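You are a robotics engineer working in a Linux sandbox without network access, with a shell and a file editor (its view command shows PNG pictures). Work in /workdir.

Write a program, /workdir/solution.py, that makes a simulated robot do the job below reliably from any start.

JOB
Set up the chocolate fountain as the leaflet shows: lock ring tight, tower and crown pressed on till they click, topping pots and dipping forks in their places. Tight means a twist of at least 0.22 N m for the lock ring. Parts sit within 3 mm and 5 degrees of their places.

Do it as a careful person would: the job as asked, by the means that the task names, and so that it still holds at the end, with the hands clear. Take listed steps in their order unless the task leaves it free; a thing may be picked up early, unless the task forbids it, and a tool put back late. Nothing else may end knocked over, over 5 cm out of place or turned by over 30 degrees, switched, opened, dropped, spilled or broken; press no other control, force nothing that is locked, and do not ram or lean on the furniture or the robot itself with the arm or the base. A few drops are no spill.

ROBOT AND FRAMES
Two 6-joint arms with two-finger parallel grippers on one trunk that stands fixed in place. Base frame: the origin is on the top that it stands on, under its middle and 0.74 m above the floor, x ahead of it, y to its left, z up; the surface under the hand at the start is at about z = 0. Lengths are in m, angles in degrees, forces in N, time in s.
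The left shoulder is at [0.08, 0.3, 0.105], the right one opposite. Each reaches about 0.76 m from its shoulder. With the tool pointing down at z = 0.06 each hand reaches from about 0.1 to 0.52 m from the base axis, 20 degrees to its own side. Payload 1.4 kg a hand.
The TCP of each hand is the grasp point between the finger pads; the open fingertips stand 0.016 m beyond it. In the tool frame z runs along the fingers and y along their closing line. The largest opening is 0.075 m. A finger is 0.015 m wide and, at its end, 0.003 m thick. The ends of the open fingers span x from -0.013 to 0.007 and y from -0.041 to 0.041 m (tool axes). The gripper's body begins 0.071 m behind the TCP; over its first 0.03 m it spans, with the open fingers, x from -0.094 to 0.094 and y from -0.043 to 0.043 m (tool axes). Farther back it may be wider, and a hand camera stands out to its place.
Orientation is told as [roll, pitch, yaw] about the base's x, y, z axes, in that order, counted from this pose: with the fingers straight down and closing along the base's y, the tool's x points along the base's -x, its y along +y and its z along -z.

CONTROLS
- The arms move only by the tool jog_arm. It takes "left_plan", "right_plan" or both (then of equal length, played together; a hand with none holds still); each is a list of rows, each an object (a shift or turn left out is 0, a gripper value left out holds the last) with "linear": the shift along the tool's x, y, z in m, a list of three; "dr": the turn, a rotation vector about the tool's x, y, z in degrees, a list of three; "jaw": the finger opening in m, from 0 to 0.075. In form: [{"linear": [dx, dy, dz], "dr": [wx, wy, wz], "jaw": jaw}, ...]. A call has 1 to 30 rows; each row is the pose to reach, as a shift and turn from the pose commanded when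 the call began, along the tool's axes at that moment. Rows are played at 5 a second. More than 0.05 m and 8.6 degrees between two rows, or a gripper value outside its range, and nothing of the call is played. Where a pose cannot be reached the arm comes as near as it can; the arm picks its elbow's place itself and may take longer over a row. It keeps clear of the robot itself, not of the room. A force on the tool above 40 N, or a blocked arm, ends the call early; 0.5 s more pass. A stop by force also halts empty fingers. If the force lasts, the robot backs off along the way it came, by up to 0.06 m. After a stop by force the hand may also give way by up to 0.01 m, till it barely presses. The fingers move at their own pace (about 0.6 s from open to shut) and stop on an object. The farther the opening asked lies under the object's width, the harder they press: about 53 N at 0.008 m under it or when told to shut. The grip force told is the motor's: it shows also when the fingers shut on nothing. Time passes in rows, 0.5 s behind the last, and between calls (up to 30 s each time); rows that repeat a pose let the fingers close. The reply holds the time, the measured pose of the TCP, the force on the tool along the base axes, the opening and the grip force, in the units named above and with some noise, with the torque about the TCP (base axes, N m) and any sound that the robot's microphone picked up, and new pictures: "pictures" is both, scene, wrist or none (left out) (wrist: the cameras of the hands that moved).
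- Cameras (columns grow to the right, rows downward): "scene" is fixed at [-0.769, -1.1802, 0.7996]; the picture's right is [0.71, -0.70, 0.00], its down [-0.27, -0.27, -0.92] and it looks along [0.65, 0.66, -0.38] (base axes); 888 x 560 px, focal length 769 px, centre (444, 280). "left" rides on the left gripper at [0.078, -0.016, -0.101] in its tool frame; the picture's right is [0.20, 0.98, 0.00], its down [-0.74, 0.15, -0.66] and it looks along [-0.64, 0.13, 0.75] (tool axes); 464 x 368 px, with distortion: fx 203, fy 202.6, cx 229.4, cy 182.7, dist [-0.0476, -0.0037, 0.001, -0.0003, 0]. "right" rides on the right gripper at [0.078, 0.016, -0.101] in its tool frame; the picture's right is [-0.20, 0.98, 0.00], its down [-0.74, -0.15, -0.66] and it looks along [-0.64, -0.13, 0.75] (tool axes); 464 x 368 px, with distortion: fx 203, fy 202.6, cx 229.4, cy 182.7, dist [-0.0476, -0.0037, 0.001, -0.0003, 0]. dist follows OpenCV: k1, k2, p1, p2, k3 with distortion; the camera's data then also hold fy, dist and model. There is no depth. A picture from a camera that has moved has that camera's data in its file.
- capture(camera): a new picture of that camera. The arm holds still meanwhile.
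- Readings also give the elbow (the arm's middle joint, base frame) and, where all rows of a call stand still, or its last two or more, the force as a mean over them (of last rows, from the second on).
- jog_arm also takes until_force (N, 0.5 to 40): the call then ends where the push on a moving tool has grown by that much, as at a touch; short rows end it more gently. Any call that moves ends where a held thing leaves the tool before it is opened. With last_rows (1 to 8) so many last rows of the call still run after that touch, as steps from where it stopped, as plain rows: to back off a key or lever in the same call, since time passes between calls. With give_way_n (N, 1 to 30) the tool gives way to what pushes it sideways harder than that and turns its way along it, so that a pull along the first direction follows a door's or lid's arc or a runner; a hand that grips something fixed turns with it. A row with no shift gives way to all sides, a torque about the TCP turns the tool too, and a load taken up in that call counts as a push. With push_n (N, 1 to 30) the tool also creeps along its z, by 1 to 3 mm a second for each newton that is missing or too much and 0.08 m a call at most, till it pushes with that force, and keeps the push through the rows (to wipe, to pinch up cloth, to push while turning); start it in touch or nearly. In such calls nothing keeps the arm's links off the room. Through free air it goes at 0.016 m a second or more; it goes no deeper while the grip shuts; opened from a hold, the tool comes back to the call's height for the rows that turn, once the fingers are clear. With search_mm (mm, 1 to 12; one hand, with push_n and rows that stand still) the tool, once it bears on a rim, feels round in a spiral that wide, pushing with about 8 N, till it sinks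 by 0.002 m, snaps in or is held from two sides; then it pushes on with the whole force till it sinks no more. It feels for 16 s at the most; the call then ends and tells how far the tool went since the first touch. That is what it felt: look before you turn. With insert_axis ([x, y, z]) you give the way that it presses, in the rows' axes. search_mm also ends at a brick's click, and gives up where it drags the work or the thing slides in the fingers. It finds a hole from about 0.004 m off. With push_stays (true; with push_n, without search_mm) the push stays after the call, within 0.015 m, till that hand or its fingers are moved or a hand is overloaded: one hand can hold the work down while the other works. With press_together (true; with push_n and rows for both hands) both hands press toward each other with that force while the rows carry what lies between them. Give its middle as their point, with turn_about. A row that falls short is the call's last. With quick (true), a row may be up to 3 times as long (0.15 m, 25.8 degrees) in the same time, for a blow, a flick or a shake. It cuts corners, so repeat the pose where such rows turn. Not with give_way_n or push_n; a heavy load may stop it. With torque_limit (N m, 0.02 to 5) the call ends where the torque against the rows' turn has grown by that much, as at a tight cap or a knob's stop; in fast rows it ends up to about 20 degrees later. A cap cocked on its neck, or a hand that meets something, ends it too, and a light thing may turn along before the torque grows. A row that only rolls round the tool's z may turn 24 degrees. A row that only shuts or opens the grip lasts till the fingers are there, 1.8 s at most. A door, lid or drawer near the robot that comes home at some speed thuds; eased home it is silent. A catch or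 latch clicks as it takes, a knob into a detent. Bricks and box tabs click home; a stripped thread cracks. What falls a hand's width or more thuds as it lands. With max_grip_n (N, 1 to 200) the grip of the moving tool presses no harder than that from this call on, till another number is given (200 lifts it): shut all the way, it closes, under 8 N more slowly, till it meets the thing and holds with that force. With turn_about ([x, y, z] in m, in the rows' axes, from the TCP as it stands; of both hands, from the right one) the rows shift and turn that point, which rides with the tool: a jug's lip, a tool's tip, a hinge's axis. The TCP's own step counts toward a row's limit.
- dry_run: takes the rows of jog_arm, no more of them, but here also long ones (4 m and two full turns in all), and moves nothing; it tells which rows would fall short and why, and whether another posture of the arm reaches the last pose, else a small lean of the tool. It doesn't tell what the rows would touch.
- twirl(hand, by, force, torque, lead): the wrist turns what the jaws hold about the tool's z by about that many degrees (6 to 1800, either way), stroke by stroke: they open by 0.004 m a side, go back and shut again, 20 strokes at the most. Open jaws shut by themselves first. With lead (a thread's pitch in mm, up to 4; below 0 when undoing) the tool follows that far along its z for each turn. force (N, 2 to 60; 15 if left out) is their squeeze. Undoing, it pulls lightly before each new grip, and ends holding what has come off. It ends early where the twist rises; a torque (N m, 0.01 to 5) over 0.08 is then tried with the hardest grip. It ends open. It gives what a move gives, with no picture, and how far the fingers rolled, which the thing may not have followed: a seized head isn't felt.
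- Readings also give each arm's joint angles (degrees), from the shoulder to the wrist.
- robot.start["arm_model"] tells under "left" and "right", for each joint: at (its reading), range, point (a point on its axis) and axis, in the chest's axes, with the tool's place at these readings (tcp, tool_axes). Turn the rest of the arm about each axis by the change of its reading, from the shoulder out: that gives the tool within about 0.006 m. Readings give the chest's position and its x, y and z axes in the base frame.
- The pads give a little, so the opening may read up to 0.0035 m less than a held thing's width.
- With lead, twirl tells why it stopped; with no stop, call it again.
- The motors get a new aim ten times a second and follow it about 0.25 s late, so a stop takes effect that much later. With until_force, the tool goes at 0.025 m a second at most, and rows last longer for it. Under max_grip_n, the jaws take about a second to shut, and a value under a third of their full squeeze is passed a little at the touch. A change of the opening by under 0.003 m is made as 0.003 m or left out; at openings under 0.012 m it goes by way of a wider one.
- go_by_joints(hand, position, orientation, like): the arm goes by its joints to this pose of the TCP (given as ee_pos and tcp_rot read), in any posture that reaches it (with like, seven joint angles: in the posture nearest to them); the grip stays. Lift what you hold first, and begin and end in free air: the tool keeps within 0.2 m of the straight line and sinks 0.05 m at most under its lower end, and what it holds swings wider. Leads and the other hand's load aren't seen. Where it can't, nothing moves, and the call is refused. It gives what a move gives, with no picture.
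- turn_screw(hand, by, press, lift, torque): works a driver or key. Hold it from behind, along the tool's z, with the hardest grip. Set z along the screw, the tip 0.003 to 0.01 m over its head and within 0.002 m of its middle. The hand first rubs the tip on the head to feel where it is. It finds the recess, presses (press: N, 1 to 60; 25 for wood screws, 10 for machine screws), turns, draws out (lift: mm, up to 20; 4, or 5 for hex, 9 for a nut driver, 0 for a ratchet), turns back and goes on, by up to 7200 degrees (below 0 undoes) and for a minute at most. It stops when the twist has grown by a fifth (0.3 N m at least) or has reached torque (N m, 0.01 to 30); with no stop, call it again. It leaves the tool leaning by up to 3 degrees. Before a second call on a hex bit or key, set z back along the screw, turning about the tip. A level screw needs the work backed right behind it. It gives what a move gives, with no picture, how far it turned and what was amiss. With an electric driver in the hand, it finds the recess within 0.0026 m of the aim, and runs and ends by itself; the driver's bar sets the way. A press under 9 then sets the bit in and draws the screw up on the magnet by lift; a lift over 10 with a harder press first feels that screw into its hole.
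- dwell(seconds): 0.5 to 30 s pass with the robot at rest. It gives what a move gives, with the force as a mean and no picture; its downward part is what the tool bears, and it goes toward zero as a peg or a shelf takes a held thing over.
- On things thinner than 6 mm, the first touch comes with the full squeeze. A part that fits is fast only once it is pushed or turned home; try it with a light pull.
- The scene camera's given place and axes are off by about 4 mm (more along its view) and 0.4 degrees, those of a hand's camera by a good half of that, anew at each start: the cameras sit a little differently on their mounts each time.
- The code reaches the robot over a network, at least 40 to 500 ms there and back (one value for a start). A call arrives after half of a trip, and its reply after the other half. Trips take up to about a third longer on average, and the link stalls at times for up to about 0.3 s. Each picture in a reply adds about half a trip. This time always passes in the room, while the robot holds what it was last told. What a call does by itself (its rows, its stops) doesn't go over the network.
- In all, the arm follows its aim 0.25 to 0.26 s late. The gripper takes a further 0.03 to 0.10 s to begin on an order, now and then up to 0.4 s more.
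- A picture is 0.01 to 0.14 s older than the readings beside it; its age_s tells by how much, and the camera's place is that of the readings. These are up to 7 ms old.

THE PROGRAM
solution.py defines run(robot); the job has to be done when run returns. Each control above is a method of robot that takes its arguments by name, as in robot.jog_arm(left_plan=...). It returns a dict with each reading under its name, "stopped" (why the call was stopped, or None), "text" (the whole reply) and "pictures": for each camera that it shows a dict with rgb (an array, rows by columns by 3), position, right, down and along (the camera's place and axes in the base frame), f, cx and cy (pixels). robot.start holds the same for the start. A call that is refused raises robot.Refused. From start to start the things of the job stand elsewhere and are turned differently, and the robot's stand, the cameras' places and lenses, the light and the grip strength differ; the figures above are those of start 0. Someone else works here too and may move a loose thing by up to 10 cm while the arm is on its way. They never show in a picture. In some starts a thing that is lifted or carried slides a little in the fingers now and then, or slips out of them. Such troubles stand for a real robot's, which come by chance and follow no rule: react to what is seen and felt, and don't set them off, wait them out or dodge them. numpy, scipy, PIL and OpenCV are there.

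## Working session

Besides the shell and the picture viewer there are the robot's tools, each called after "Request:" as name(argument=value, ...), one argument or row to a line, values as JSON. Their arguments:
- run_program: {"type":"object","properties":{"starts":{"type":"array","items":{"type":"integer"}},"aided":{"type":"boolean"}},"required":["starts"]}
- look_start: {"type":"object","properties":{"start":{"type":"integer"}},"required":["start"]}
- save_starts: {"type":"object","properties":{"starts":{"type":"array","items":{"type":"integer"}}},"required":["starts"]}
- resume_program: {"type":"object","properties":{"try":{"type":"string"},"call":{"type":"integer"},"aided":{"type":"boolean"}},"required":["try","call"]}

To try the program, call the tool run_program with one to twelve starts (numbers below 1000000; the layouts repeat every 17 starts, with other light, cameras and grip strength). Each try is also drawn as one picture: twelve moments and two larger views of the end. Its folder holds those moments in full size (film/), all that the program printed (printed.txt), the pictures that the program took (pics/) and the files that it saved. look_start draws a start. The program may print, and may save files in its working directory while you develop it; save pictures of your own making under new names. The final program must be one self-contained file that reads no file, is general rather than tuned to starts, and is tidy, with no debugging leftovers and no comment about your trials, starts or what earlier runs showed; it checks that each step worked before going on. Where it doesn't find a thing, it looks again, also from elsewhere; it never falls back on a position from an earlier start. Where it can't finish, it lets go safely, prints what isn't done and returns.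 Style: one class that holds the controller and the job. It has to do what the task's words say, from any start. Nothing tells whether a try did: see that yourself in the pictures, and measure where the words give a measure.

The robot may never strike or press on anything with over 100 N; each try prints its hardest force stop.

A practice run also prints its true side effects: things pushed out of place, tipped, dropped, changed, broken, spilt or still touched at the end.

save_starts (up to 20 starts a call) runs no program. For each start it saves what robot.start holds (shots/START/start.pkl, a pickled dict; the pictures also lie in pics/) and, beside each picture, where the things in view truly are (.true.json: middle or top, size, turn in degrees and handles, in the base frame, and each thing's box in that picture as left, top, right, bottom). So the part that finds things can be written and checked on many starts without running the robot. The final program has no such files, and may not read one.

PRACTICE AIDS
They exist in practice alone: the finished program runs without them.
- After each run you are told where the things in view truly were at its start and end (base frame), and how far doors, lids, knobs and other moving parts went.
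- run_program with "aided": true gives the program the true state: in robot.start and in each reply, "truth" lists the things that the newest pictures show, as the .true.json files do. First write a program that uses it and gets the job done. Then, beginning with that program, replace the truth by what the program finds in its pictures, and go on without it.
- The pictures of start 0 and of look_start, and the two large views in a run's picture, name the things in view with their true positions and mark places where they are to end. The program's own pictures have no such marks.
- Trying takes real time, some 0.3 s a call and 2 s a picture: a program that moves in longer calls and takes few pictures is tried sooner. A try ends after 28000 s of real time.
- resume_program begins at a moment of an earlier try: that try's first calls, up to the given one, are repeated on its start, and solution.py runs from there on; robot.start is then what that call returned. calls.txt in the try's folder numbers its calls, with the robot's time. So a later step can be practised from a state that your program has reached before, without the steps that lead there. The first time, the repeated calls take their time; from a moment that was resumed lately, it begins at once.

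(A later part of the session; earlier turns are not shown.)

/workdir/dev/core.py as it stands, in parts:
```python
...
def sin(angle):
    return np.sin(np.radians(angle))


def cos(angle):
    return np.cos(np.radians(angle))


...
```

Request:
run_program(
  starts=[104,105,106,107,108,109,110,111,112,113,114,115],
)

```text
start 104: the program ran to its end; ended at 1253 s after 636 calls; force stops 0; side effects: none; picture: runs/043_start104/film.png
truly, at the start (base frame, m): fountain base middle [0.198, 0.025, 0.06], turned -81.0 degrees; fountain basin middle [0.267, 0.347, 0.023], turned 113.0 degrees; auger middle [0.407, -0.112, 0.07], turned -90.0 degrees; large tier middle [0.293, -0.233, 0.023], turned -90.0 degrees; medium tier middle [0.339, -0.354, 0.022], turned -90.0 degrees; small tier middle [0.403, -0.274, 0.021], turned -90.0 degrees; pink topping pot middle [0.443, 0.313, 0.024], turned -90.0 degrees; white topping pot middle [0.408, 0.429, 0.024], turned -178.0 degrees; red dipping fork middle [0.481, -0.378, 0.066], turned -90.0 degrees; teal dipping fork middle [0.48, -0.294, 0.066], turned -90.0 degrees; yellow dipping fork middle [0.481, -0.336, 0.066], turned -90.0 degrees; lock ring middle [0.435, 0.033, 0.019], turned 77.0 degrees; fountain tower middle [0.366, -0.051, 0.029], turned 163.0 degrees; fountain crown middle [0.478, 0.22, 0.019], turned 179.0 degrees; fork holder middle [0.481, -0.336, 0.023], turned 0.0 degrees; pink t-shirt middle [0.316, -0.529, 0.032], its own corners (two of the hem, then the upper outer ends) [[0.32, -0.608, 0.001], [0.312, -0.536, 0.001], [0.414, -0.48, 0.001], [0.239, -0.584, 0.001]], the middle of its top edge [0.338, -0.445, 0.005], 20% lying open
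truly, at the end (base frame, m): fountain base middle [0.198, 0.025, 0.06], turned -81.0 degrees; fountain basin middle [0.198, 0.024, 0.093], turned 114.0 degrees; auger middle [0.198, 0.024, 0.158], turned -54.0 degrees; large tier middle [0.197, 0.025, 0.128], turned -37.0 degrees; medium tier middle [0.198, 0.025, 0.159], turned 59.0 degrees; small tier middle [0.198, 0.024, 0.19], turned -36.0 degrees; pink topping pot middle [0.144, 0.14, 0.034], turned 15.0 degrees; red dipping fork middle [0.177, -0.103, 0.074], turned -60.0 degrees; teal dipping fork middle [0.216, -0.097, 0.074], turned -65.0 degrees; yellow dipping fork middle [0.256, -0.091, 0.074], turned -41.0 degrees; lock ring middle [0.198, 0.025, 0.092], turned 90.0 degrees; fountain tower middle [0.198, 0.025, 0.155], turned -60.0 degrees; fountain crown middle [0.198, 0.025, 0.218], turned 129.0 degrees; pink t-shirt middle [0.316, -0.529, 0.032], its own corners (two of the hem, then the upper outer ends) [[0.32, -0.608, 0.001], [0.312, -0.536, 0.001], [0.414, -0.48, 0.001], [0.239, -0.584, 0.001]], the middle of its top edge [0.338, -0.445, 0.005], 20% lying open; red checked napkin middle [0.343, 0.563, 0.02], its own corners [[0.238, 0.586, 0.001], [0.293, 0.512, 0.001], [0.304, 0.483, 0.001], [0.455, 0.633, 0.001]], 26% lying open; fork holder middle [0.481, -0.337, 0.023], turned 1.0 degrees
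The fountain is set up.

start 105: the program ran to its end; ended at 1594 s after 831 calls; force stops 0; side effects: none; picture: runs/043_start105/film.png
truly, at the start (base frame, m): fountain base middle [0.235, 0.065, 0.06], turned 88.0 degrees; fountain basin middle [0.24, 0.342, 0.023], turned 86.0 degrees; auger middle [0.41, -0.105, 0.07], turned -90.0 degrees; large tier middle [0.295, -0.225, 0.023], turned -90.0 degrees; medium tier middle [0.34, -0.346, 0.022], turned -90.0 degrees; small tier middle [0.405, -0.267, 0.021], turned -90.0 degrees; pink topping pot middle [0.524, 0.323, 0.022], turned -146.0 degrees; white topping pot middle [0.43, 0.433, 0.024], turned 31.0 degrees; red dipping fork middle [0.482, -0.372, 0.066], turned -90.0 degrees; teal dipping fork middle [0.482, -0.288, 0.066], turned -90.0 degrees; yellow dipping fork middle [0.482, -0.33, 0.066], turned -90.0 degrees; lock ring middle [0.445, 0.097, 0.019], turned 105.0 degrees; fountain tower middle [0.465, 0.026, 0.029], turned 73.0 degrees; fountain crown middle [0.433, 0.211, 0.019], turned 170.0 degrees; fork holder middle [0.482, -0.33, 0.023], turned 0.0 degrees; pink t-shirt middle [0.316, -0.529, 0.032], its own corners (two of the hem, then the upper outer ends) [[0.32, -0.608, 0.001], [0.312, -0.536, 0.001], [0.414, -0.48, 0.001], [0.239, -0.584, 0.001]], the middle of its top edge [0.338, -0.445, 0.005], 20% lying open
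truly, at the end (base frame, m): fountain base middle [0.235, 0.065, 0.06], turned 88.0 degrees; fountain basin middle [0.235, 0.064, 0.093], turned -2.0 degrees; large tier middle [0.235, 0.066, 0.128], turned -76.0 degrees; medium tier middle [0.235, 0.064, 0.159], turned 56.0 degrees; small tier middle [0.235, 0.064, 0.19], turned -34.0 degrees; white topping pot middle [0.196, -0.056, 0.034], turned 19.0 degrees; red dipping fork middle [0.282, 0.19, 0.074], turned 67.0 degrees; teal dipping fork middle [0.241, 0.192, 0.074], turned -65.0 degrees; yellow dipping fork middle [0.199, 0.192, 0.074], turned -15.0 degrees; lock ring middle [0.235, 0.065, 0.092], turned 75.0 degrees; fountain tower middle [0.235, 0.065, 0.155], turned 151.0 degrees; fountain crown middle [0.235, 0.065, 0.218], turned 142.0 degrees; pink t-shirt middle [0.316, -0.529, 0.032], its own corners (two of the hem, then the upper outer ends) [[0.32, -0.608, 0.001], [0.312, -0.536, 0.001], [0.414, -0.48, 0.001], [0.239, -0.584, 0.001]], the middle of its top edge [0.338, -0.445, 0.005], 20% lying open; fork holder middle [0.481, -0.33, 0.023], turned 0.0 degrees; red checked napkin middle [0.343, 0.563, 0.02], its own corners [[0.238, 0.586, 0.001], [0.293, 0.512, 0.001], [0.304, 0.483, 0.001], [0.455, 0.633, 0.001]], 26% lying open
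The fountain is set up.

start 106: the program ran to its end; ended at 1130 s after 661 calls; force stops 0; side effects: none; picture: runs/043_start106/film.png
truly, at the start (base frame, m): fountain base middle [0.275, 0.03, 0.06], turned -90.0 degrees; fountain basin middle [0.27, 0.328, 0.023], turned -154.0 degrees; auger middle [0.41, -0.105, 0.07], turned -90.0 degrees; large tier middle [0.295, -0.225, 0.023], turned -90.0 degrees; medium tier middle [0.34, -0.346, 0.022], turned -90.0 degrees; small tier middle [0.405, -0.267, 0.021], turned -90.0 degrees; pink topping pot middle [0.528, 0.287, 0.021], turned -90.0 degrees; white topping pot middle [0.423, 0.376, 0.024], turned -4.0 degrees; red dipping fork middle [0.482, -0.372, 0.066], turned -90.0 degrees; teal dipping fork middle [0.482, -0.288, 0.066], turned -90.0 degrees; yellow dipping fork middle [0.482, -0.33, 0.066], turned -90.0 degrees; lock ring middle [0.387, 0.038, 0.019], turned 168.0 degrees; fountain tower middle [0.477, -0.156, 0.029], turned -30.0 degrees; fountain crown middle [0.48, 0.14, 0.019], turned 85.0 degrees; fork holder middle [0.482, -0.33, 0.023], turned 0.0 degrees; pink t-shirt middle [0.316, -0.529, 0.032], its own corners (two of the hem, then the upper outer ends) [[0.32, -0.608, 0.001], [0.312, -0.536, 0.001], [0.414, -0.48, 0.001], [0.239, -0.584, 0.001]], the middle of its top edge [0.338, -0.445, 0.005], 20% lying open
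truly, at the end (base frame, m): fountain base middle [0.275, 0.03, 0.06], turned -90.0 degrees; fountain basin middle [0.276, 0.03, 0.093], turned 128.0 degrees; large tier middle [0.275, 0.031, 0.128], turned -50.0 degrees; medium tier middle [0.276, 0.031, 0.159], turned 55.0 degrees; small tier middle [0.275, 0.029, 0.19], turned -39.0 degrees; pink topping pot middle [0.241, 0.153, 0.034], turned -135.0 degrees; white topping pot middle [0.309, 0.153, 0.034], turned 57.0 degrees; red dipping fork middle [0.234, -0.093, 0.074], turned 10.0 degrees; teal dipping fork middle [0.273, -0.093, 0.074], turned -74.0 degrees; yellow dipping fork middle [0.313, -0.093, 0.074], turned -45.0 degrees; lock ring middle [0.275, 0.03, 0.092], turned -26.0 degrees; fountain tower middle [0.275, 0.03, 0.155], turned -38.0 degrees; fountain crown middle [0.275, 0.03, 0.218], turned 56.0 degrees; pink t-shirt middle [0.316, -0.529, 0.032], its own corners (two of the hem, then the upper outer ends) [[0.32, -0.608, 0.001], [0.312, -0.536, 0.001], [0.414, -0.48, 0.001], [0.239, -0.584, 0.001]], the middle of its top edge [0.338, -0.445, 0.005], 20% lying open; red checked napkin middle [0.343, 0.563, 0.02], its own corners [[0.238, 0.586, 0.001], [0.293, 0.512, 0.001], [0.304, 0.483, 0.001], [0.455, 0.633, 0.001]], 26% lying open; fork holder middle [0.482, -0.33, 0.023], turned 0.0 degrees
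The fountain is set up.

start 107: the program ran to its end; ended at 1293 s after 616 calls; force stops 0; side effects: none; picture: runs/043_start107/film.png
truly, at the start (base frame, m): fountain base middle [0.253, 0.044, 0.06], turned -90.0 degrees; fountain basin middle [0.225, 0.35, 0.023], turned -170.0 degrees; auger middle [0.41, -0.105, 0.07], turned -90.0 degrees; large tier middle [0.295, -0.225, 0.023], turned -90.0 degrees; medium tier middle [0.34, -0.346, 0.022], turned -90.0 degrees; small tier middle [0.405, -0.267, 0.021], turned -90.0 degrees; pink topping pot middle [0.552, 0.346, 0.016], turned -85.0 degrees; white topping pot middle [0.433, 0.38, 0.024], turned -136.0 degrees; red dipping fork middle [0.482, -0.372, 0.066], turned -90.0 degrees; teal dipping fork middle [0.482, -0.288, 0.066], turned -90.0 degrees; yellow dipping fork middle [0.482, -0.33, 0.066], turned -90.0 degrees; lock ring middle [0.494, 0.078, 0.019], turned 1.0 degrees; fountain tower middle [0.426, -0.045, 0.029], turned -64.0 degrees; fountain crown middle [0.421, 0.056, 0.019], turned 50.0 degrees; fork holder middle [0.482, -0.33, 0.023], turned 0.0 degrees; pink t-shirt middle [0.316, -0.529, 0.032], its own corners (two of the hem, then the upper outer ends) [[0.32, -0.608, 0.001], [0.312, -0.536, 0.001], [0.414, -0.48, 0.001], [0.239, -0.584, 0.001]], the middle of its top edge [0.338, -0.445, 0.005], 20% lying open
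truly, at the end (base frame, m): fountain base middle [0.253, 0.044, 0.06], turned -90.0 degrees; fountain basin middle [0.252, 0.044, 0.093], turned 99.0 degrees; large tier middle [0.252, 0.044, 0.128], turned -33.0 degrees; medium tier middle [0.252, 0.044, 0.159], turned 65.0 degrees; small tier middle [0.253, 0.043, 0.19], turned -35.0 degrees; white topping pot middle [0.288, 0.166, 0.034], turned -76.0 degrees; red dipping fork middle [0.214, -0.079, 0.074], turned -35.0 degrees; teal dipping fork middle [0.252, -0.079, 0.074], turned -81.0 degrees; yellow dipping fork middle [0.291, -0.08, 0.074], turned -41.0 degrees; fountain crown middle [0.253, 0.044, 0.218], turned 46.0 degrees; pink t-shirt middle [0.316, -0.529, 0.032], its own corners (two of the hem, then the upper outer ends) [[0.32, -0.608, 0.001], [0.312, -0.536, 0.001], [0.414, -0.48, 0.001], [0.239, -0.584, 0.001]], the middle of its top edge [0.338, -0.445, 0.005], 20% lying open; fork holder middle [0.482, -0.33, 0.023], turned 0.0 degrees; red checked napkin middle [0.343, 0.563, 0.02], its own corners [[0.238, 0.586, 0.001], [0.293, 0.512, 0.001], [0.304, 0.483, 0.001], [0.455, 0.633, 0.001]], 26% lying open
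The fountain is set up.

start 108: the program ran to its end; ended at 1090 s after 609 calls; force stops 0; side effects: none; picture: runs/043_start108/film.png
truly, at the start (base frame, m): fountain base middle [0.225, 0.08, 0.06], turned -90.0 degrees; fountain basin middle [0.255, 0.365, 0.023], turned -90.0 degrees; auger middle [0.36, -0.055, 0.07], turned -90.0 degrees; large tier middle [0.245, -0.175, 0.023], turned -90.0 degrees; medium tier middle [0.29, -0.296, 0.022], turned -90.0 degrees; small tier middle [0.355, -0.217, 0.021], turned -90.0 degrees; pink topping pot middle [0.481, 0.417, 0.021], turned 78.0 degrees; white topping pot middle [0.392, 0.471, 0.024], turned -147.0 degrees; red dipping fork middle [0.432, -0.322, 0.066], turned -90.0 degrees; teal dipping fork middle [0.432, -0.238, 0.066], turned -90.0 degrees; yellow dipping fork middle [0.432, -0.28, 0.066], turned -90.0 degrees; lock ring middle [0.346, 0.1, 0.019], turned 44.0 degrees; fountain tower middle [0.437, -0.093, 0.029], turned -87.0 degrees; fountain crown middle [0.429, 0.123, 0.019], turned -15.0 degrees; fork holder middle [0.432, -0.28, 0.023], turned 0.0 degrees; pink t-shirt middle [0.266, -0.479, 0.032], its own corners (two of the hem, then the upper outer ends) [[0.27, -0.558, 0.001], [0.262, -0.486, 0.001], [0.364, -0.43, 0.001], [0.189, -0.534, 0.001]], the middle of its top edge [0.288, -0.395, 0.005], 20% lying open
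truly, at the end (base frame, m): fountain base middle [0.225, 0.08, 0.06], turned -90.0 degrees; fountain basin middle [0.225, 0.081, 0.093], turned 174.0 degrees; large tier middle [0.225, 0.081, 0.128], turned -70.0 degrees; medium tier middle [0.225, 0.08, 0.159], turned 59.0 degrees; small tier middle [0.225, 0.081, 0.19], turned -83.0 degrees; pink topping pot middle [0.191, 0.201, 0.034], turned -20.0 degrees; white topping pot middle [0.26, 0.202, 0.034], turned -81.0 degrees; red dipping fork middle [0.185, -0.042, 0.074], turned -74.0 degrees; teal dipping fork middle [0.223, -0.044, 0.074], turned -49.0 degrees; yellow dipping fork middle [0.263, -0.043, 0.074], turned -44.0 degrees; lock ring middle [0.225, 0.08, 0.092], turned 4.0 degrees; fountain tower middle [0.225, 0.08, 0.155], turned -11.0 degrees; fountain crown middle [0.225, 0.08, 0.218], turned -38.0 degrees; pink t-shirt middle [0.266, -0.479, 0.032], its own corners (two of the hem, then the upper outer ends) [[0.27, -0.558, 0.001], [0.262, -0.486, 0.001], [0.364, -0.43, 0.001], [0.189, -0.534, 0.001]], the middle of its top edge [0.288, -0.395, 0.005], 20% lying open; fork holder middle [0.432, -0.28, 0.023], turned 0.0 degrees; red checked napkin middle [0.293, 0.613, 0.02], its own corners [[0.188, 0.636, 0.001], [0.243, 0.562, 0.001], [0.254, 0.533, 0.001], [0.405, 0.683, 0.001]], 26% lying open
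The fountain is set up.

start 109: the program ran to its end; ended at 1255 s after 645 calls; force stops 0; side effects: none; picture: runs/043_start109/film.png
truly, at the start (base frame, m): fountain base middle [0.212, 0.044, 0.06], turned -61.0 degrees; fountain basin middle [0.288, 0.352, 0.023], turned -19.0 degrees; auger middle [0.406, -0.098, 0.07], turned -90.0 degrees; large tier middle [0.292, -0.219, 0.023], turned -90.0 degrees; medium tier middle [0.338, -0.34, 0.022], turned -90.0 degrees; small tier middle [0.403, -0.26, 0.021], turned -90.0 degrees; pink topping pot middle [0.501, 0.318, 0.024], turned 13.0 degrees; white topping pot middle [0.5, 0.434, 0.024], turned 44.0 degrees; red dipping fork middle [0.481, -0.364, 0.066], turned -90.0 degrees; teal dipping fork middle [0.48, -0.28, 0.066], turned -90.0 degrees; yellow dipping fork middle [0.48, -0.322, 0.066], turned -90.0 degrees; lock ring middle [0.446, 0.089, 0.019], turned 12.0 degrees; fountain tower middle [0.442, -0.157, 0.029], turned 158.0 degrees; fountain crown middle [0.429, 0.002, 0.019], turned 140.0 degrees; fork holder middle [0.48, -0.322, 0.023], turned 0.0 degrees; pink t-shirt middle [0.316, -0.529, 0.032], its own corners (two of the hem, then the upper outer ends) [[0.32, -0.608, 0.001], [0.312, -0.536, 0.001], [0.414, -0.48, 0.001], [0.239, -0.584, 0.001]], the middle of its top edge [0.338, -0.445, 0.005], 20% lying open
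truly, at the end (base frame, m): fountain base middle [0.212, 0.045, 0.06], turned -61.0 degrees; fountain basin middle [0.212, 0.045, 0.093], turned -107.0 degrees; large tier middle [0.212, 0.045, 0.128], turned -44.0 degrees; medium tier middle [0.212, 0.045, 0.159], turned 61.0 degrees; small tier middle [0.212, 0.044, 0.19], turned -31.0 degrees; pink topping pot middle [0.124, 0.134, 0.034], turned 111.0 degrees; red dipping fork middle [0.236, -0.083, 0.074], turned -52.0 degrees; teal dipping fork middle [0.271, -0.064, 0.074], turned -51.0 degrees; yellow dipping fork middle [0.307, -0.046, 0.074], turned -42.0 degrees; fountain tower middle [0.212, 0.045, 0.155], turned 81.0 degrees; fountain crown middle [0.212, 0.045, 0.218], turned 130.0 degrees; pink t-shirt middle [0.316, -0.529, 0.032], its own corners (two of the hem, then the upper outer ends) [[0.32, -0.608, 0.001], [0.312, -0.536, 0.001], [0.414, -0.48, 0.001], [0.239, -0.584, 0.001]], the middle of its top edge [0.338, -0.445, 0.005], 20% lying open; fork holder middle [0.48, -0.322, 0.023], turned 0.0 degrees; red checked napkin middle [0.343, 0.563, 0.02], its own corners [[0.238, 0.586, 0.001], [0.293, 0.512, 0.001], [0.304, 0.483, 0.001], [0.455, 0.633, 0.001]], 26% lying open
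The fountain is set up.

start 110: the program ran to its end; ended at 1560 s after 708 calls; force stops 0; side effects: none; picture: runs/043_start110/film.png
truly, at the start (base frame, m): fountain base middle [0.275, 0.03, 0.06], turned -90.0 degrees; fountain basin middle [0.276, 0.362, 0.023], turned 172.0 degrees; auger middle [0.41, -0.105, 0.07], turned -90.0 degrees; large tier middle [0.295, -0.225, 0.023], turned -90.0 degrees; medium tier middle [0.34, -0.346, 0.022], turned -90.0 degrees; small tier middle [0.405, -0.267, 0.021], turned -90.0 degrees; pink topping pot middle [0.455, 0.335, 0.024], turned -117.0 degrees; white topping pot middle [0.497, 0.442, 0.024], turned 8.0 degrees; red dipping fork middle [0.482, -0.372, 0.066], turned -90.0 degrees; teal dipping fork middle [0.482, -0.288, 0.066], turned -90.0 degrees; yellow dipping fork middle [0.482, -0.33, 0.066], turned -90.0 degrees; lock ring middle [0.409, 0.112, 0.019], turned -139.0 degrees; fountain tower middle [0.44, -0.185, 0.068], turned -90.0 degrees; fountain crown middle [0.407, 0.001, 0.019], turned 1.0 degrees; fork holder middle [0.482, -0.33, 0.023], turned 0.0 degrees; pink t-shirt middle [0.316, -0.529, 0.032], its own corners (two of the hem, then the upper outer ends) [[0.32, -0.608, 0.001], [0.312, -0.536, 0.001], [0.414, -0.48, 0.001], [0.239, -0.584, 0.001]], the middle of its top edge [0.338, -0.445, 0.005], 20% lying open
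truly, at the end (base frame, m): fountain base middle [0.275, 0.03, 0.06], turned -90.0 degrees; fountain basin middle [0.274, 0.03, 0.093], turned 97.0 degrees; large tier middle [0.275, 0.029, 0.128], turned -45.0 degrees; medium tier middle [0.275, 0.029, 0.159], turned 52.0 degrees; small tier middle [0.275, 0.03, 0.19], turned -39.0 degrees; pink topping pot middle [0.241, 0.152, 0.034], turned 135.0 degrees; red dipping fork middle [0.233, -0.094, 0.074], turned -99.0 degrees; teal dipping fork middle [0.273, -0.093, 0.074], turned -79.0 degrees; yellow dipping fork middle [0.313, -0.093, 0.074], turned -55.0 degrees; lock ring middle [0.275, 0.03, 0.092], turned -174.0 degrees; fountain tower middle [0.275, 0.03, 0.155], turned -58.0 degrees; fountain crown middle [0.275, 0.03, 0.218], turned 13.0 degrees; pink t-shirt middle [0.316, -0.529, 0.032], its own corners (two of the hem, then the upper outer ends) [[0.32, -0.608, 0.001], [0.312, -0.536, 0.001], [0.414, -0.48, 0.001], [0.239, -0.584, 0.001]], the middle of its top edge [0.338, -0.445, 0.005], 20% lying open; fork holder middle [0.482, -0.33, 0.023], turned 0.0 degrees; red checked napkin middle [0.343, 0.563, 0.02], its own corners [[0.238, 0.586, 0.001], [0.293, 0.512, 0.001], [0.304, 0.483, 0.001], [0.455, 0.633, 0.001]], 26% lying open
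The fountain is set up.

start 111: the program ran to its end; ended at 1133 s after 617 calls; force stops 0; side effects: none; picture: runs/043_start111/film.png
truly, at the start (base frame, m): fountain base middle [0.225, -0.02, 0.06], turned -90.0 degrees; fountain basin middle [0.272, 0.297, 0.023], turned 93.0 degrees; auger middle [0.36, -0.155, 0.07], turned -90.0 degrees; large tier middle [0.245, -0.275, 0.023], turned -90.0 degrees; medium tier middle [0.29, -0.396, 0.022], turned -90.0 degrees; small tier middle [0.419, -0.253, 0.021], turned 94.0 degrees; pink topping pot middle [0.418, 0.251, 0.024], turned 77.0 degrees; white topping pot middle [0.473, 0.372, 0.022], turned 118.0 degrees; red dipping fork middle [0.432, -0.422, 0.066], turned -90.0 degrees; teal dipping fork middle [0.432, -0.338, 0.066], turned -90.0 degrees; yellow dipping fork middle [0.432, -0.38, 0.066], turned -90.0 degrees; lock ring middle [0.428, 0.142, 0.019], turned -121.0 degrees; fountain tower middle [0.446, -0.061, 0.029], turned 81.0 degrees; fork holder middle [0.432, -0.38, 0.023], turned 0.0 degrees; red checked napkin middle [0.293, 0.513, 0.02], its own corners [[0.188, 0.536, 0.001], [0.243, 0.462, 0.001], [0.254, 0.433, 0.001], [0.405, 0.583, 0.001]], 26% lying open; fountain board middle [0.295, -0.02, 0.012], turned -90.0 degrees
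truly, at the end (base frame, m): fountain base middle [0.225, -0.02, 0.06], turned -90.0 degrees; fountain basin middle [0.224, -0.019, 0.093], turned 12.0 degrees; large tier middle [0.225, -0.02, 0.128], turned -9.0 degrees; medium tier middle [0.226, -0.019, 0.159], turned 55.0 degrees; small tier middle [0.224, -0.02, 0.19], turned 144.0 degrees; white topping pot middle [0.259, 0.101, 0.034], turned 5.0 degrees; red dipping fork middle [0.185, -0.143, 0.074], turned -79.0 degrees; teal dipping fork middle [0.224, -0.143, 0.074], turned -64.0 degrees; yellow dipping fork middle [0.263, -0.143, 0.074], turned -39.0 degrees; fountain tower middle [0.225, -0.02, 0.155], turned 146.0 degrees; fountain crown middle [0.225, -0.02, 0.218], turned -85.0 degrees; red checked napkin middle [0.293, 0.513, 0.02], its own corners [[0.188, 0.536, 0.001], [0.243, 0.462, 0.001], [0.254, 0.433, 0.001], [0.405, 0.583, 0.001]], 26% lying open; fork holder middle [0.432, -0.38, 0.023], turned 0.0 degrees; pink t-shirt middle [0.266, -0.579, 0.032], its own corners (two of the hem, then the upper outer ends) [[0.27, -0.658, 0.001], [0.262, -0.586, 0.001], [0.364, -0.53, 0.001], [0.189, -0.634, 0.001]], the middle of its top edge [0.288, -0.495, 0.005], 20% lying open
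The fountain is set up.

start 112: the program ran to its end; ended at 1039 s after 593 calls; force stops 0; side effects: none; picture: runs/043_start112/film.png
truly, at the start (base frame, m): fountain base middle [0.291, 0.019, 0.06], turned -10.0 degrees; fountain basin middle [0.247, 0.353, 0.023], turned -42.0 degrees; auger middle [0.41, -0.105, 0.07], turned -90.0 degrees; large tier middle [0.266, -0.169, 0.023], turned -153.0 degrees; medium tier middle [0.34, -0.346, 0.022], turned -90.0 degrees; small tier middle [0.405, -0.267, 0.021], turned -90.0 degrees; pink topping pot middle [0.5, 0.338, 0.024], turned 21.0 degrees; white topping pot middle [0.465, 0.431, 0.024], turned -50.0 degrees; red dipping fork middle [0.482, -0.372, 0.066], turned -90.0 degrees; teal dipping fork middle [0.482, -0.288, 0.066], turned -90.0 degrees; yellow dipping fork middle [0.482, -0.33, 0.066], turned -90.0 degrees; lock ring middle [0.322, 0.169, 0.019], turned 71.0 degrees; fountain tower middle [0.414, -0.175, 0.029], turned 169.0 degrees; fountain crown middle [0.418, 0.227, 0.019], turned -5.0 degrees; fork holder middle [0.482, -0.33, 0.023], turned 0.0 degrees; pink t-shirt middle [0.316, -0.529, 0.032], its own corners (two of the hem, then the upper outer ends) [[0.32, -0.608, 0.001], [0.312, -0.536, 0.001], [0.414, -0.48, 0.001], [0.239, -0.584, 0.001]], the middle of its top edge [0.338, -0.445, 0.005], 20% lying open
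truly, at the end (base frame, m): fountain base middle [0.291, 0.019, 0.06], turned -10.0 degrees; fountain basin middle [0.292, 0.019, 0.093], turned -117.0 degrees; large tier middle [0.291, 0.019, 0.128], turned -142.0 degrees; medium tier middle [0.292, 0.02, 0.159], turned 42.0 degrees; small tier middle [0.29, 0.019, 0.19], turned -19.0 degrees; pink topping pot middle [0.165, 0.006, 0.034], turned -3.0 degrees; red dipping fork middle [0.406, -0.04, 0.074], turned -16.0 degrees; teal dipping fork middle [0.413, 0.0, 0.074], turned -55.0 degrees; yellow dipping fork middle [0.419, 0.039, 0.074], turned -35.0 degrees; lock ring middle [0.291, 0.019, 0.092], turned 29.0 degrees; fountain tower middle [0.291, 0.019, 0.155], turned -144.0 degrees; fountain crown middle [0.291, 0.019, 0.218], turned -39.0 degrees; pink t-shirt middle [0.316, -0.529, 0.032], its own corners (two of the hem, then the upper outer ends) [[0.32, -0.608, 0.001], [0.312, -0.536, 0.001], [0.414, -0.48, 0.001], [0.239, -0.584, 0.001]], the middle of its top edge [0.338, -0.445, 0.005], 20% lying open; fork holder middle [0.481, -0.33, 0.023], turned 0.0 degrees; red checked napkin middle [0.343, 0.563, 0.02], its own corners [[0.238, 0.586, 0.001], [0.293, 0.512, 0.001], [0.304, 0.483, 0.001], [0.455, 0.633, 0.001]], 26% lying open
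The fountain is set up.

start 113: the program ran to its end; ended at 1154 s after 604 calls; force stops 0; side effects: none; picture: runs/043_start113/film.png
truly, at the start (base frame, m): fountain base middle [0.216, 0.036, 0.06], turned -104.0 degrees; fountain basin middle [0.302, 0.356, 0.023], turned -27.0 degrees; auger middle [0.41, -0.105, 0.07], turned -90.0 degrees; large tier middle [0.295, -0.225, 0.023], turned -90.0 degrees; medium tier middle [0.34, -0.346, 0.022], turned -90.0 degrees; small tier middle [0.405, -0.267, 0.021], turned -90.0 degrees; pink topping pot middle [0.508, 0.307, 0.024], turned 37.0 degrees; white topping pot middle [0.525, 0.422, 0.022], turned -64.0 degrees; teal dipping fork middle [0.482, -0.288, 0.066], turned -90.0 degrees; yellow dipping fork middle [0.482, -0.33, 0.066], turned -90.0 degrees; lock ring middle [0.393, 0.109, 0.019], turned -123.0 degrees; fountain tower middle [0.485, -0.126, 0.029], turned 140.0 degrees; fountain crown middle [0.409, -0.006, 0.019], turned -120.0 degrees; fork holder middle [0.482, -0.33, 0.023], turned 0.0 degrees; pink t-shirt middle [0.316, -0.529, 0.032], its own corners (two of the hem, then the upper outer ends) [[0.32, -0.608, 0.001], [0.312, -0.536, 0.001], [0.414, -0.48, 0.001], [0.239, -0.584, 0.001]], the middle of its top edge [0.338, -0.445, 0.005], 20% lying open; red checked napkin middle [0.343, 0.563, 0.02], its own corners [[0.238, 0.586, 0.001], [0.293, 0.512, 0.001], [0.304, 0.483, 0.001], [0.455, 0.633, 0.001]], 26% lying open
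truly, at the end (base frame, m): fountain base middle [0.216, 0.036, 0.06], turned -104.0 degrees; fountain basin middle [0.215, 0.036, 0.093], turned -108.0 degrees; large tier middle [0.216, 0.036, 0.128], turned -82.0 degrees; medium tier middle [0.216, 0.036, 0.159], turned 53.0 degrees; small tier middle [0.215, 0.036, 0.19], turned -35.0 degrees; pink topping pot middle [0.212, 0.163, 0.034], turned 19.0 degrees; white topping pot middle [0.278, 0.147, 0.034], turned -167.0 degrees; red dipping fork middle [0.145, -0.077, 0.074], turned 6.0 degrees; teal dipping fork middle [0.185, -0.084, 0.074], turned -15.0 degrees; yellow dipping fork middle [0.225, -0.094, 0.074], turned -35.0 degrees; lock ring middle [0.216, 0.036, 0.092], turned -165.0 degrees; fountain tower middle [0.216, 0.036, 0.155], turned -132.0 degrees; fountain crown middle [0.216, 0.036, 0.218], turned -103.0 degrees; pink t-shirt middle [0.316, -0.529, 0.032], its own corners (two of the hem, then the upper outer ends) [[0.32, -0.608, 0.001], [0.312, -0.536, 0.001], [0.414, -0.48, 0.001], [0.239, -0.584, 0.001]], the middle of its top edge [0.338, -0.445, 0.005], 20% lying open; fork holder middle [0.482, -0.33, 0.023], turned 0.0 degrees; red checked napkin middle [0.343, 0.563, 0.02], its own corners [[0.238, 0.586, 0.001], [0.293, 0.512, 0.001], [0.304, 0.483, 0.001], [0.455, 0.633, 0.001]], 26% lying open
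The fountain is set up.

start 114: the program ran to its end; ended at 1161 s after 617 calls; force stops 0; side effects: none; picture: runs/043_start114/film.png
truly, at the start (base frame, m): fountain base middle [0.225, -0.02, 0.06], turned -90.0 degrees; fountain basin middle [0.268, 0.329, 0.023], turned -175.0 degrees; auger middle [0.36, -0.155, 0.07], turned -90.0 degrees; large tier middle [0.245, -0.275, 0.023], turned -90.0 degrees; medium tier middle [0.29, -0.396, 0.022], turned -90.0 degrees; small tier middle [0.355, -0.317, 0.021], turned -90.0 degrees; pink topping pot middle [0.428, 0.246, 0.024], turned 2.0 degrees; white topping pot middle [0.412, 0.367, 0.024], turned -26.0 degrees; red dipping fork middle [0.432, -0.422, 0.066], turned -90.0 degrees; teal dipping fork middle [0.432, -0.338, 0.066], turned -90.0 degrees; yellow dipping fork middle [0.432, -0.38, 0.066], turned -90.0 degrees; lock ring middle [0.396, -0.047, 0.019], turned -69.0 degrees; fountain tower middle [0.37, -0.207, 0.029], turned 152.0 degrees; fountain crown middle [0.361, 0.156, 0.019], turned -155.0 degrees; fork holder middle [0.432, -0.38, 0.023], turned 0.0 degrees; red checked napkin middle [0.293, 0.513, 0.02], its own corners [[0.188, 0.536, 0.001], [0.243, 0.462, 0.001], [0.254, 0.433, 0.001], [0.405, 0.583, 0.001]], 26% lying open
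truly, at the end (base frame, m): fountain base middle [0.225, -0.02, 0.06], turned -90.0 degrees; fountain basin middle [0.224, -0.02, 0.093], turned 103.0 degrees; auger middle [0.225, -0.02, 0.158], turned -54.0 degrees; large tier middle [0.225, -0.02, 0.128], turned -14.0 degrees; medium tier middle [0.226, -0.02, 0.159], turned 56.0 degrees; small tier middle [0.225, -0.019, 0.19], turned -24.0 degrees; white topping pot middle [0.259, 0.102, 0.034], turned 58.0 degrees; red dipping fork middle [0.184, -0.143, 0.074], turned -94.0 degrees; teal dipping fork middle [0.224, -0.143, 0.074], turned -64.0 degrees; yellow dipping fork middle [0.263, -0.143, 0.074], turned -40.0 degrees; fountain tower middle [0.225, -0.02, 0.155], turned 123.0 degrees; fountain crown middle [0.225, -0.02, 0.218], turned 169.0 degrees; fork holder middle [0.432, -0.38, 0.023], turned 0.0 degrees; red checked napkin middle [0.293, 0.513, 0.02], its own corners [[0.188, 0.536, 0.001], [0.243, 0.462, 0.001], [0.254, 0.433, 0.001], [0.405, 0.583, 0.001]], 26% lying open; pink t-shirt middle [0.266, -0.579, 0.032], its own corners (two of the hem, then the upper outer ends) [[0.27, -0.658, 0.001], [0.262, -0.586, 0.001], [0.364, -0.53, 0.001], [0.189, -0.634, 0.001]], the middle of its top edge [0.288, -0.495, 0.005], 20% lying open
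The fountain is set up.

start 115: the program ran to its end; ended at 1202 s after 690 calls; force stops 0; side effects: none; picture: runs/043_start115/film.png
truly, at the start (base frame, m): fountain base middle [0.228, 0.031, 0.06], turned 76.0 degrees; fountain basin middle [0.252, 0.339, 0.023], turned 87.0 degrees; auger middle [0.41, -0.105, 0.07], turned -90.0 degrees; large tier middle [0.295, -0.225, 0.023], turned -90.0 degrees; medium tier middle [0.34, -0.346, 0.022], turned -90.0 degrees; small tier middle [0.405, -0.267, 0.021], turned -90.0 degrees; pink topping pot middle [0.463, 0.328, 0.024], turned 5.0 degrees; white topping pot middle [0.454, 0.424, 0.024], turned 138.0 degrees; red dipping fork middle [0.482, -0.372, 0.066], turned -90.0 degrees; teal dipping fork middle [0.482, -0.288, 0.066], turned -90.0 degrees; yellow dipping fork middle [0.482, -0.33, 0.066], turned -90.0 degrees; lock ring middle [0.381, -0.001, 0.019], turned 160.0 degrees; fountain tower middle [0.475, -0.174, 0.029], turned -65.0 degrees; fountain crown middle [0.472, 0.068, 0.019], turned 44.0 degrees; fork holder middle [0.482, -0.33, 0.023], turned 0.0 degrees; pink t-shirt middle [0.316, -0.529, 0.032], its own corners (two of the hem, then the upper outer ends) [[0.32, -0.608, 0.001], [0.312, -0.536, 0.001], [0.414, -0.48, 0.001], [0.239, -0.584, 0.001]], the middle of its top edge [0.338, -0.445, 0.005], 20% lying open
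truly, at the end (base frame, m): fountain base middle [0.228, 0.031, 0.06], turned 75.0 degrees; fountain basin middle [0.228, 0.032, 0.093], turned 6.0 degrees; large tier middle [0.228, 0.031, 0.128], turned -45.0 degrees; medium tier middle [0.229, 0.031, 0.159], turned 48.0 degrees; small tier middle [0.228, 0.031, 0.19], turned -35.0 degrees; pink topping pot middle [0.23, -0.096, 0.034], turned -139.0 degrees; white topping pot middle [0.164, -0.079, 0.034], turned 70.0 degrees; red dipping fork middle [0.3, 0.14, 0.074], turned -38.0 degrees; teal dipping fork middle [0.258, 0.153, 0.074], turned -44.0 degrees; yellow dipping fork middle [0.223, 0.164, 0.074], turned -25.0 degrees; lock ring middle [0.228, 0.031, 0.092], turned 159.0 degrees; fountain tower middle [0.228, 0.031, 0.155], turned -19.0 degrees; fountain crown middle [0.228, 0.031, 0.218], turned 64.0 degrees; pink t-shirt middle [0.316, -0.529, 0.032], its own corners (two of the hem, then the upper outer ends) [[0.32, -0.608, 0.001], [0.312, -0.536, 0.001], [0.414, -0.48, 0.001], [0.239, -0.584, 0.001]], the middle of its top edge [0.338, -0.445, 0.005], 20% lying open; fork holder middle [0.482, -0.33, 0.023], turned 0.0 degrees; red checked napkin middle [0.343, 0.563, 0.02], its own corners [[0.238, 0.586, 0.001], [0.293, 0.512, 0.001], [0.304, 0.483, 0.001], [0.455, 0.633, 0.001]], 26% lying open
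The fountain is set up.
```

```bash
cd /workdir/dev; cat > t67.py <<'E'
import numpy as np
R={104:((198,25,-81),dict(pink=(144,140),red=(177,-103),teal=(216,-97),yellow=(256,-91))),
105:((235,65,88),dict(white=(196,-56),red=(282,190),teal=(241,192),yellow=(199,192))),
106:((275,30,-90),dict(pink=(241,153),white=(309,153),red=(234,-93),teal=(273,-93),yellow=(313,-93))),
107:((253,44,-90),dict(white=(288,166),red=(214,-79),teal=(252,-79),yellow=(291,-80))),
108:((225,80,-90),dict(pink=(191,201),white=(260,202),red=(185,-42),teal=(223,-44),yellow=(263,-43))),
109:((212,45,-61),dict(pink=(124,134),red=(236,-83),teal=(271,-64),yellow=(307,-46))),
110:((275,30,-90),dict(pink=(241,152),red=(233,-94),teal=(273,-93),yellow=(313,-93))),
111:((225,-20,-90),dict(white=(259,101),red=(185,-143),teal=(224,-143),yellow=(263,-143))),
112:((291,19,-10),dict(pink=(165,6),red=(406,-40),teal=(413,0),yellow=(419,39))),
113:((216,36,-104),dict(pink=(212,163),white=(278,147),red=(145,-77),teal=(185,-84),yellow=(225,-94))),
114:((225,-20,-90),dict(white=(259,102),red=(184,-143),teal=(224,-143),yellow=(263,-143))),
115:((228,31,75),dict(pink=(230,-96),white=(164,-79),red=(300,140),teal=(258,153),yellow=(223,164)))}
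P=dict(white=(-122.4,34.2),pink=(-122.4,-34.2),yellow=(124.8,40),teal=(124.8,0),red=(124.8,-40))
for s,((x,y,a),T) in R.items():
    best=None
    for da in np.linspace(-.5,.5,11):
        c,n=np.cos(np.radians(a+da)),np.sin(np.radians(a+da)); M=np.array([[c,n],[-n,c]])
        off={k:M@(np.array(v)-(x,y))-P[k] for k,v in T.items()}
        e=sum(v@v for k,v in off.items() if k in('pink','white'))
        if abs(da)<1e-9: nominal=off
    print(s,*[f'{k} {np.hypot(*v):.1f} {v.round(1)}' for k,v in nominal.items()],sep=' | ')
E
python t67.py; cd ..; for s in 104 105 106 107 108 109 110 111 112 113 114 115; do echo $s $(cat runs/043_start$s/printed.txt | tr '\n' ' ') pics $(ls runs/043_start$s/pics/*.png | wc -l); done; head -5 runs/043_start105/calls.txt; cat dev/replay.py dev/sheet.py
```

```text
104 | pink 1.2 [ 0.4 -1.1] | red 1.8 [-1.7 -0.8] | teal 2.0 [-1.5 -1.3] | yellow 1.4 [-1.2 -0.9]
105 | white 0.6 [0.1 0.6] | red 3.1 [ 1.8 -2.6] | teal 2.8 [ 2.3 -1.6] | yellow 1.0 [0.9 0.4]
106 | pink 0.6 [-0.6  0.2] | white 0.6 [-0.6 -0.2] | red 2.1 [-1.8 -1. ] | teal 2.7 [-1.8 -2. ] | yellow 2.7 [-1.8 -2. ]
107 | white 0.9 [0.4 0.8] | red 2.1 [-1.8  1. ] | teal 2.1 [-1.8 -1. ] | yellow 2.2 [-0.8 -2. ]
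108 | pink 1.4 [1.4 0.2] | white 0.9 [0.4 0.8] | red 2.8 [-2.8 -0. ] | teal 2.2 [-0.8 -2. ] | yellow 2.7 [-1.8 -2. ]
109 | pink 1.9 [1.9 0.4] | red 1.6 [-1.2 -1.1] | teal 1.5 [-0.9 -1.2] | yellow 1.3 [ 0.8 -1. ]
110 | pink 0.4 [0.4 0.2] | red 2.2 [-0.8 -2. ] | teal 2.7 [-1.8 -2. ] | yellow 2.7 [-1.8 -2. ]
111 | white 1.4 [ 1.4 -0.2] | red 1.8 [-1.8 -0. ] | teal 2.1 [-1.8 -1. ] | yellow 2.7 [-1.8 -2. ]
112 | pink 0.7 [ 0.6 -0.5] | red 2.3 [-1.3  1.9] | teal 2.8 [-1.4  2.5] | yellow 2.9 [-2.2  1.9]
113 | pink 0.4 [ 0.1 -0.4] | white 0.9 [-0.3 -0.9] | red 2.5 [ 2.  -1.6] | teal 1.4 [-0.9 -1. ] | yellow 0.9 [-0.8  0.2]
114 | white 0.4 [ 0.4 -0.2] | red 2.1 [-1.8 -1. ] | teal 2.1 [-1.8 -1. ] | yellow 2.7 [-1.8 -2. ]
115 | pink 0.6 [ 0.2 -0.6] | white 0.9 [-0.4 -0.9] | red 1.6 [-0.9 -1.3] | teal 2.7 [0.8 2.6] | yellow 2.5 [ 2.4 -0.7]
104 The fountain is set up. pics 238
105 The fountain is set up. pics 314
106 The fountain is set up. pics 247
107 The fountain is set up. pics 231
108 The fountain is set up. pics 231
109 The fountain is set up. pics 245
110 The fountain is set up. pics 258
111 The fountain is set up. pics 225
112 The fountain is set up. pics 219
113 The fountain is set up. pics 230
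114 The fountain is set up. pics 234
115 The fountain is set up. pics 255
1 4.2 s jog_arm
2 7.1 s jog_arm
3 7.3 s capture
4 12.3 s jog_arm
5 12.5 s capture
from off import *
import json,glob
class Tape:
    """the pictures of a clean run, with the filter rebuilt from them"""
    def __init__(s, run):
        s.folder=glob.glob(f'/workdir/runs/{run}*')[0]; s.start=int(s.folder.split('start')[-1]); s.d=fresh(s.start); s.d.say=lambda *a:0
        s.pics=sorted((int(os.path.basename(f).split('_')[0]),os.path.basename(f).split('_')[1][:-4]) for f in glob.glob(s.folder+'/pics/*.png') if 'scene' not in f)
        s.true={t['name']:t for f in glob.glob(f'/workdir/shots/{s.start}/pics/*.true.json') for t in json.load(open(f))['things']}
    def look(s, n, gap=75):
        hand=dict(s.pics)[n]; d=s.d; f=f'{s.folder}/pics/{n:03d}_{hand}'
        pic=dict(json.load(open(f+'.json')),rgb=cv2.imread(f+'.png')[...,::-1].copy())
        put(d,hand,d.told_joints(hand,d.told_camera(pic)@inverse(d.mount[hand]))); d.reading[hand+'_finger_gap']=gap/1000
        d.robot.r.capture=lambda camera:{'pictures':{hand:pic}}
        v=d.look(hand); v.n=n; return v
    def prepare(s, last):
        d=s.d; views=[]
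        for n,h in s.pics:
            if 0<n<=last:
                v=s.look(n)
                if 'base' not in d.anchor: d.spot_base(v)
                else: d.observe(v,'base')
                views.append(v)
        d.find_board(views[:18]); d.board_doubt=6.; return views
    def shifted(s, name):
        return 1000*np.array(s.true[TRUE.get(name,name)]['centre'])+(s.d.pose('base')[:3,3]-1000*np.array(s.true['fountain base']['centre']))*[1,1,0]
import sys,glob,cv2,numpy as np,os
run,lo,hi,cols,k=sys.argv[1],int(sys.argv[2]),int(sys.argv[3]),int(sys.argv[4]),float(sys.argv[5])
fs=[f for f in sorted(glob.glob(f'/workdir/runs/{run}/pics/*.png'),key=lambda f:int(os.path.basename(f).split('_')[0])) if lo<=int(os.path.basename(f).split('_')[0])<=hi]
ims=[]
for f in fs:
    im=cv2.resize(cv2.imread(f),None,fx=k,fy=k,interpolation=cv2.INTER_AREA if k<1 else cv2.INTER_CUBIC); cv2.putText(im,os.path.basename(f)[:-4],(3,14),0,.5,(0,255,255),1); ims.append(im)
h,w=ims[0].shape[:2]; W=np.zeros((h*((len(ims)+cols-1)//cols),w*cols,3),np.uint8)
for i,im in enumerate(ims): W[i//cols*h:i//cols*h+h,i%cols*w:i%cols*w+w]=im
cv2.imwrite('/workdir/v/a.png',W)
```

View /workdir/runs/043_start105/film.png

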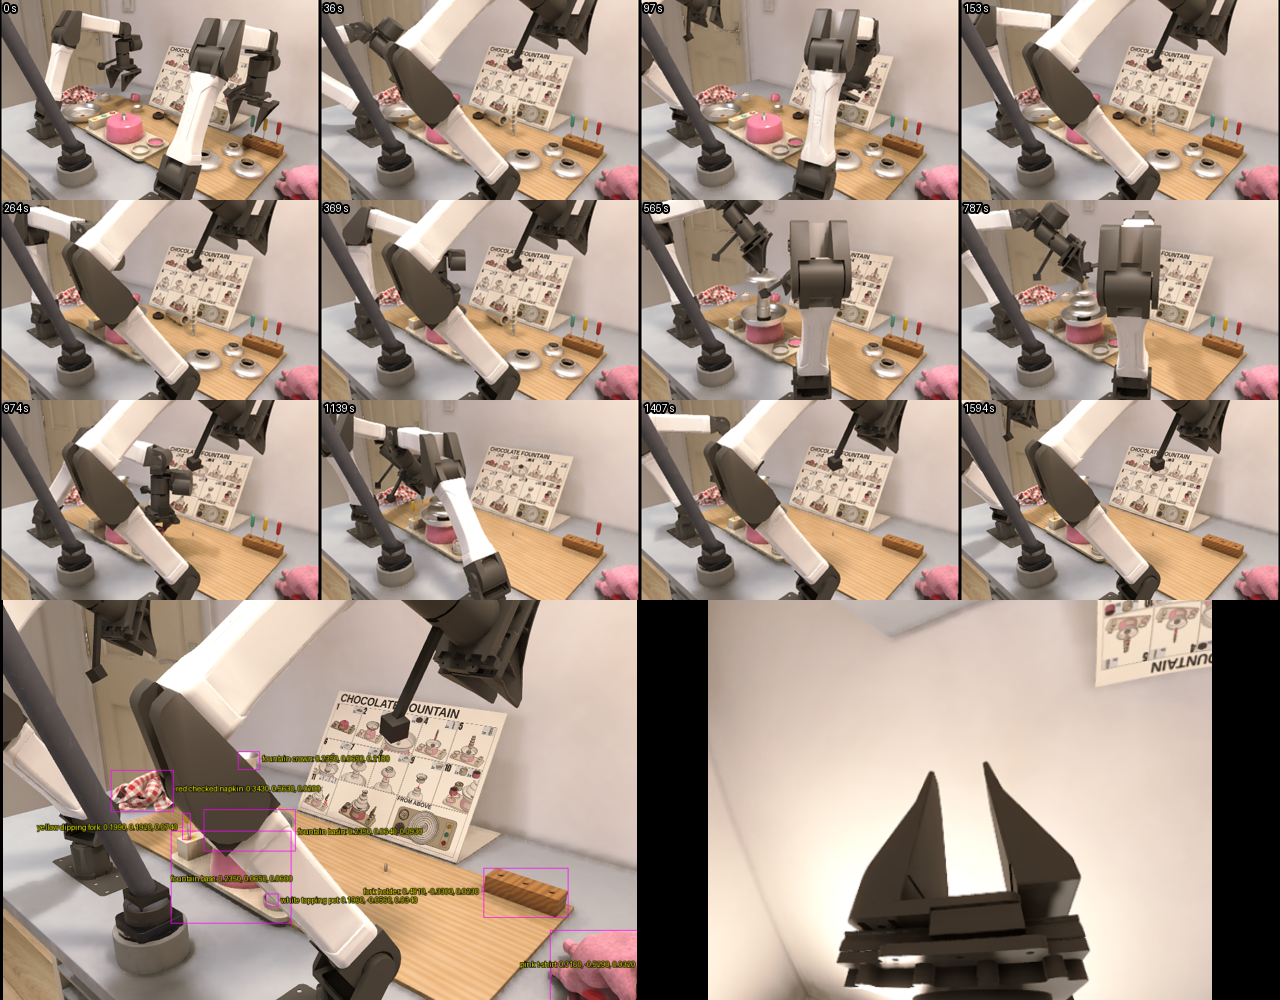

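Request:
save_starts(
  starts=[104,105,106,107,108,109,110,111,112,113,114,115],
)

```text
shots/104: start.pkl, pics/000_scene.true.json, pics/000_right.true.json, pics/000_left.true.json
shots/105: start.pkl, pics/000_scene.true.json, pics/000_right.true.json, pics/000_left.true.json
shots/106: start.pkl, pics/000_scene.true.json, pics/000_right.true.json, pics/000_left.true.json
shots/107: start.pkl, pics/000_scene.true.json, pics/000_right.true.json, pics/000_left.true.json
shots/108: start.pkl, pics/000_scene.true.json, pics/000_right.true.json, pics/000_left.true.json
shots/109: start.pkl, pics/000_scene.true.json, pics/000_right.true.json, pics/000_left.true.json
shots/110: start.pkl, pics/000_scene.true.json, pics/000_right.true.json, pics/000_left.true.json
shots/111: start.pkl, pics/000_scene.true.json, pics/000_right.true.json, pics/000_left.true.json
shots/112: start.pkl, pics/000_scene.true.json, pics/000_right.true.json, pics/000_left.true.json
shots/113: start.pkl, pics/000_scene.true.json, pics/000_right.true.json, pics/000_left.true.json
shots/114: start.pkl, pics/000_scene.true.json, pics/000_right.true.json, pics/000_left.true.json
shots/115: start.pkl, pics/000_scene.true.json, pics/000_right.true.json, pics/000_left.true.json
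```

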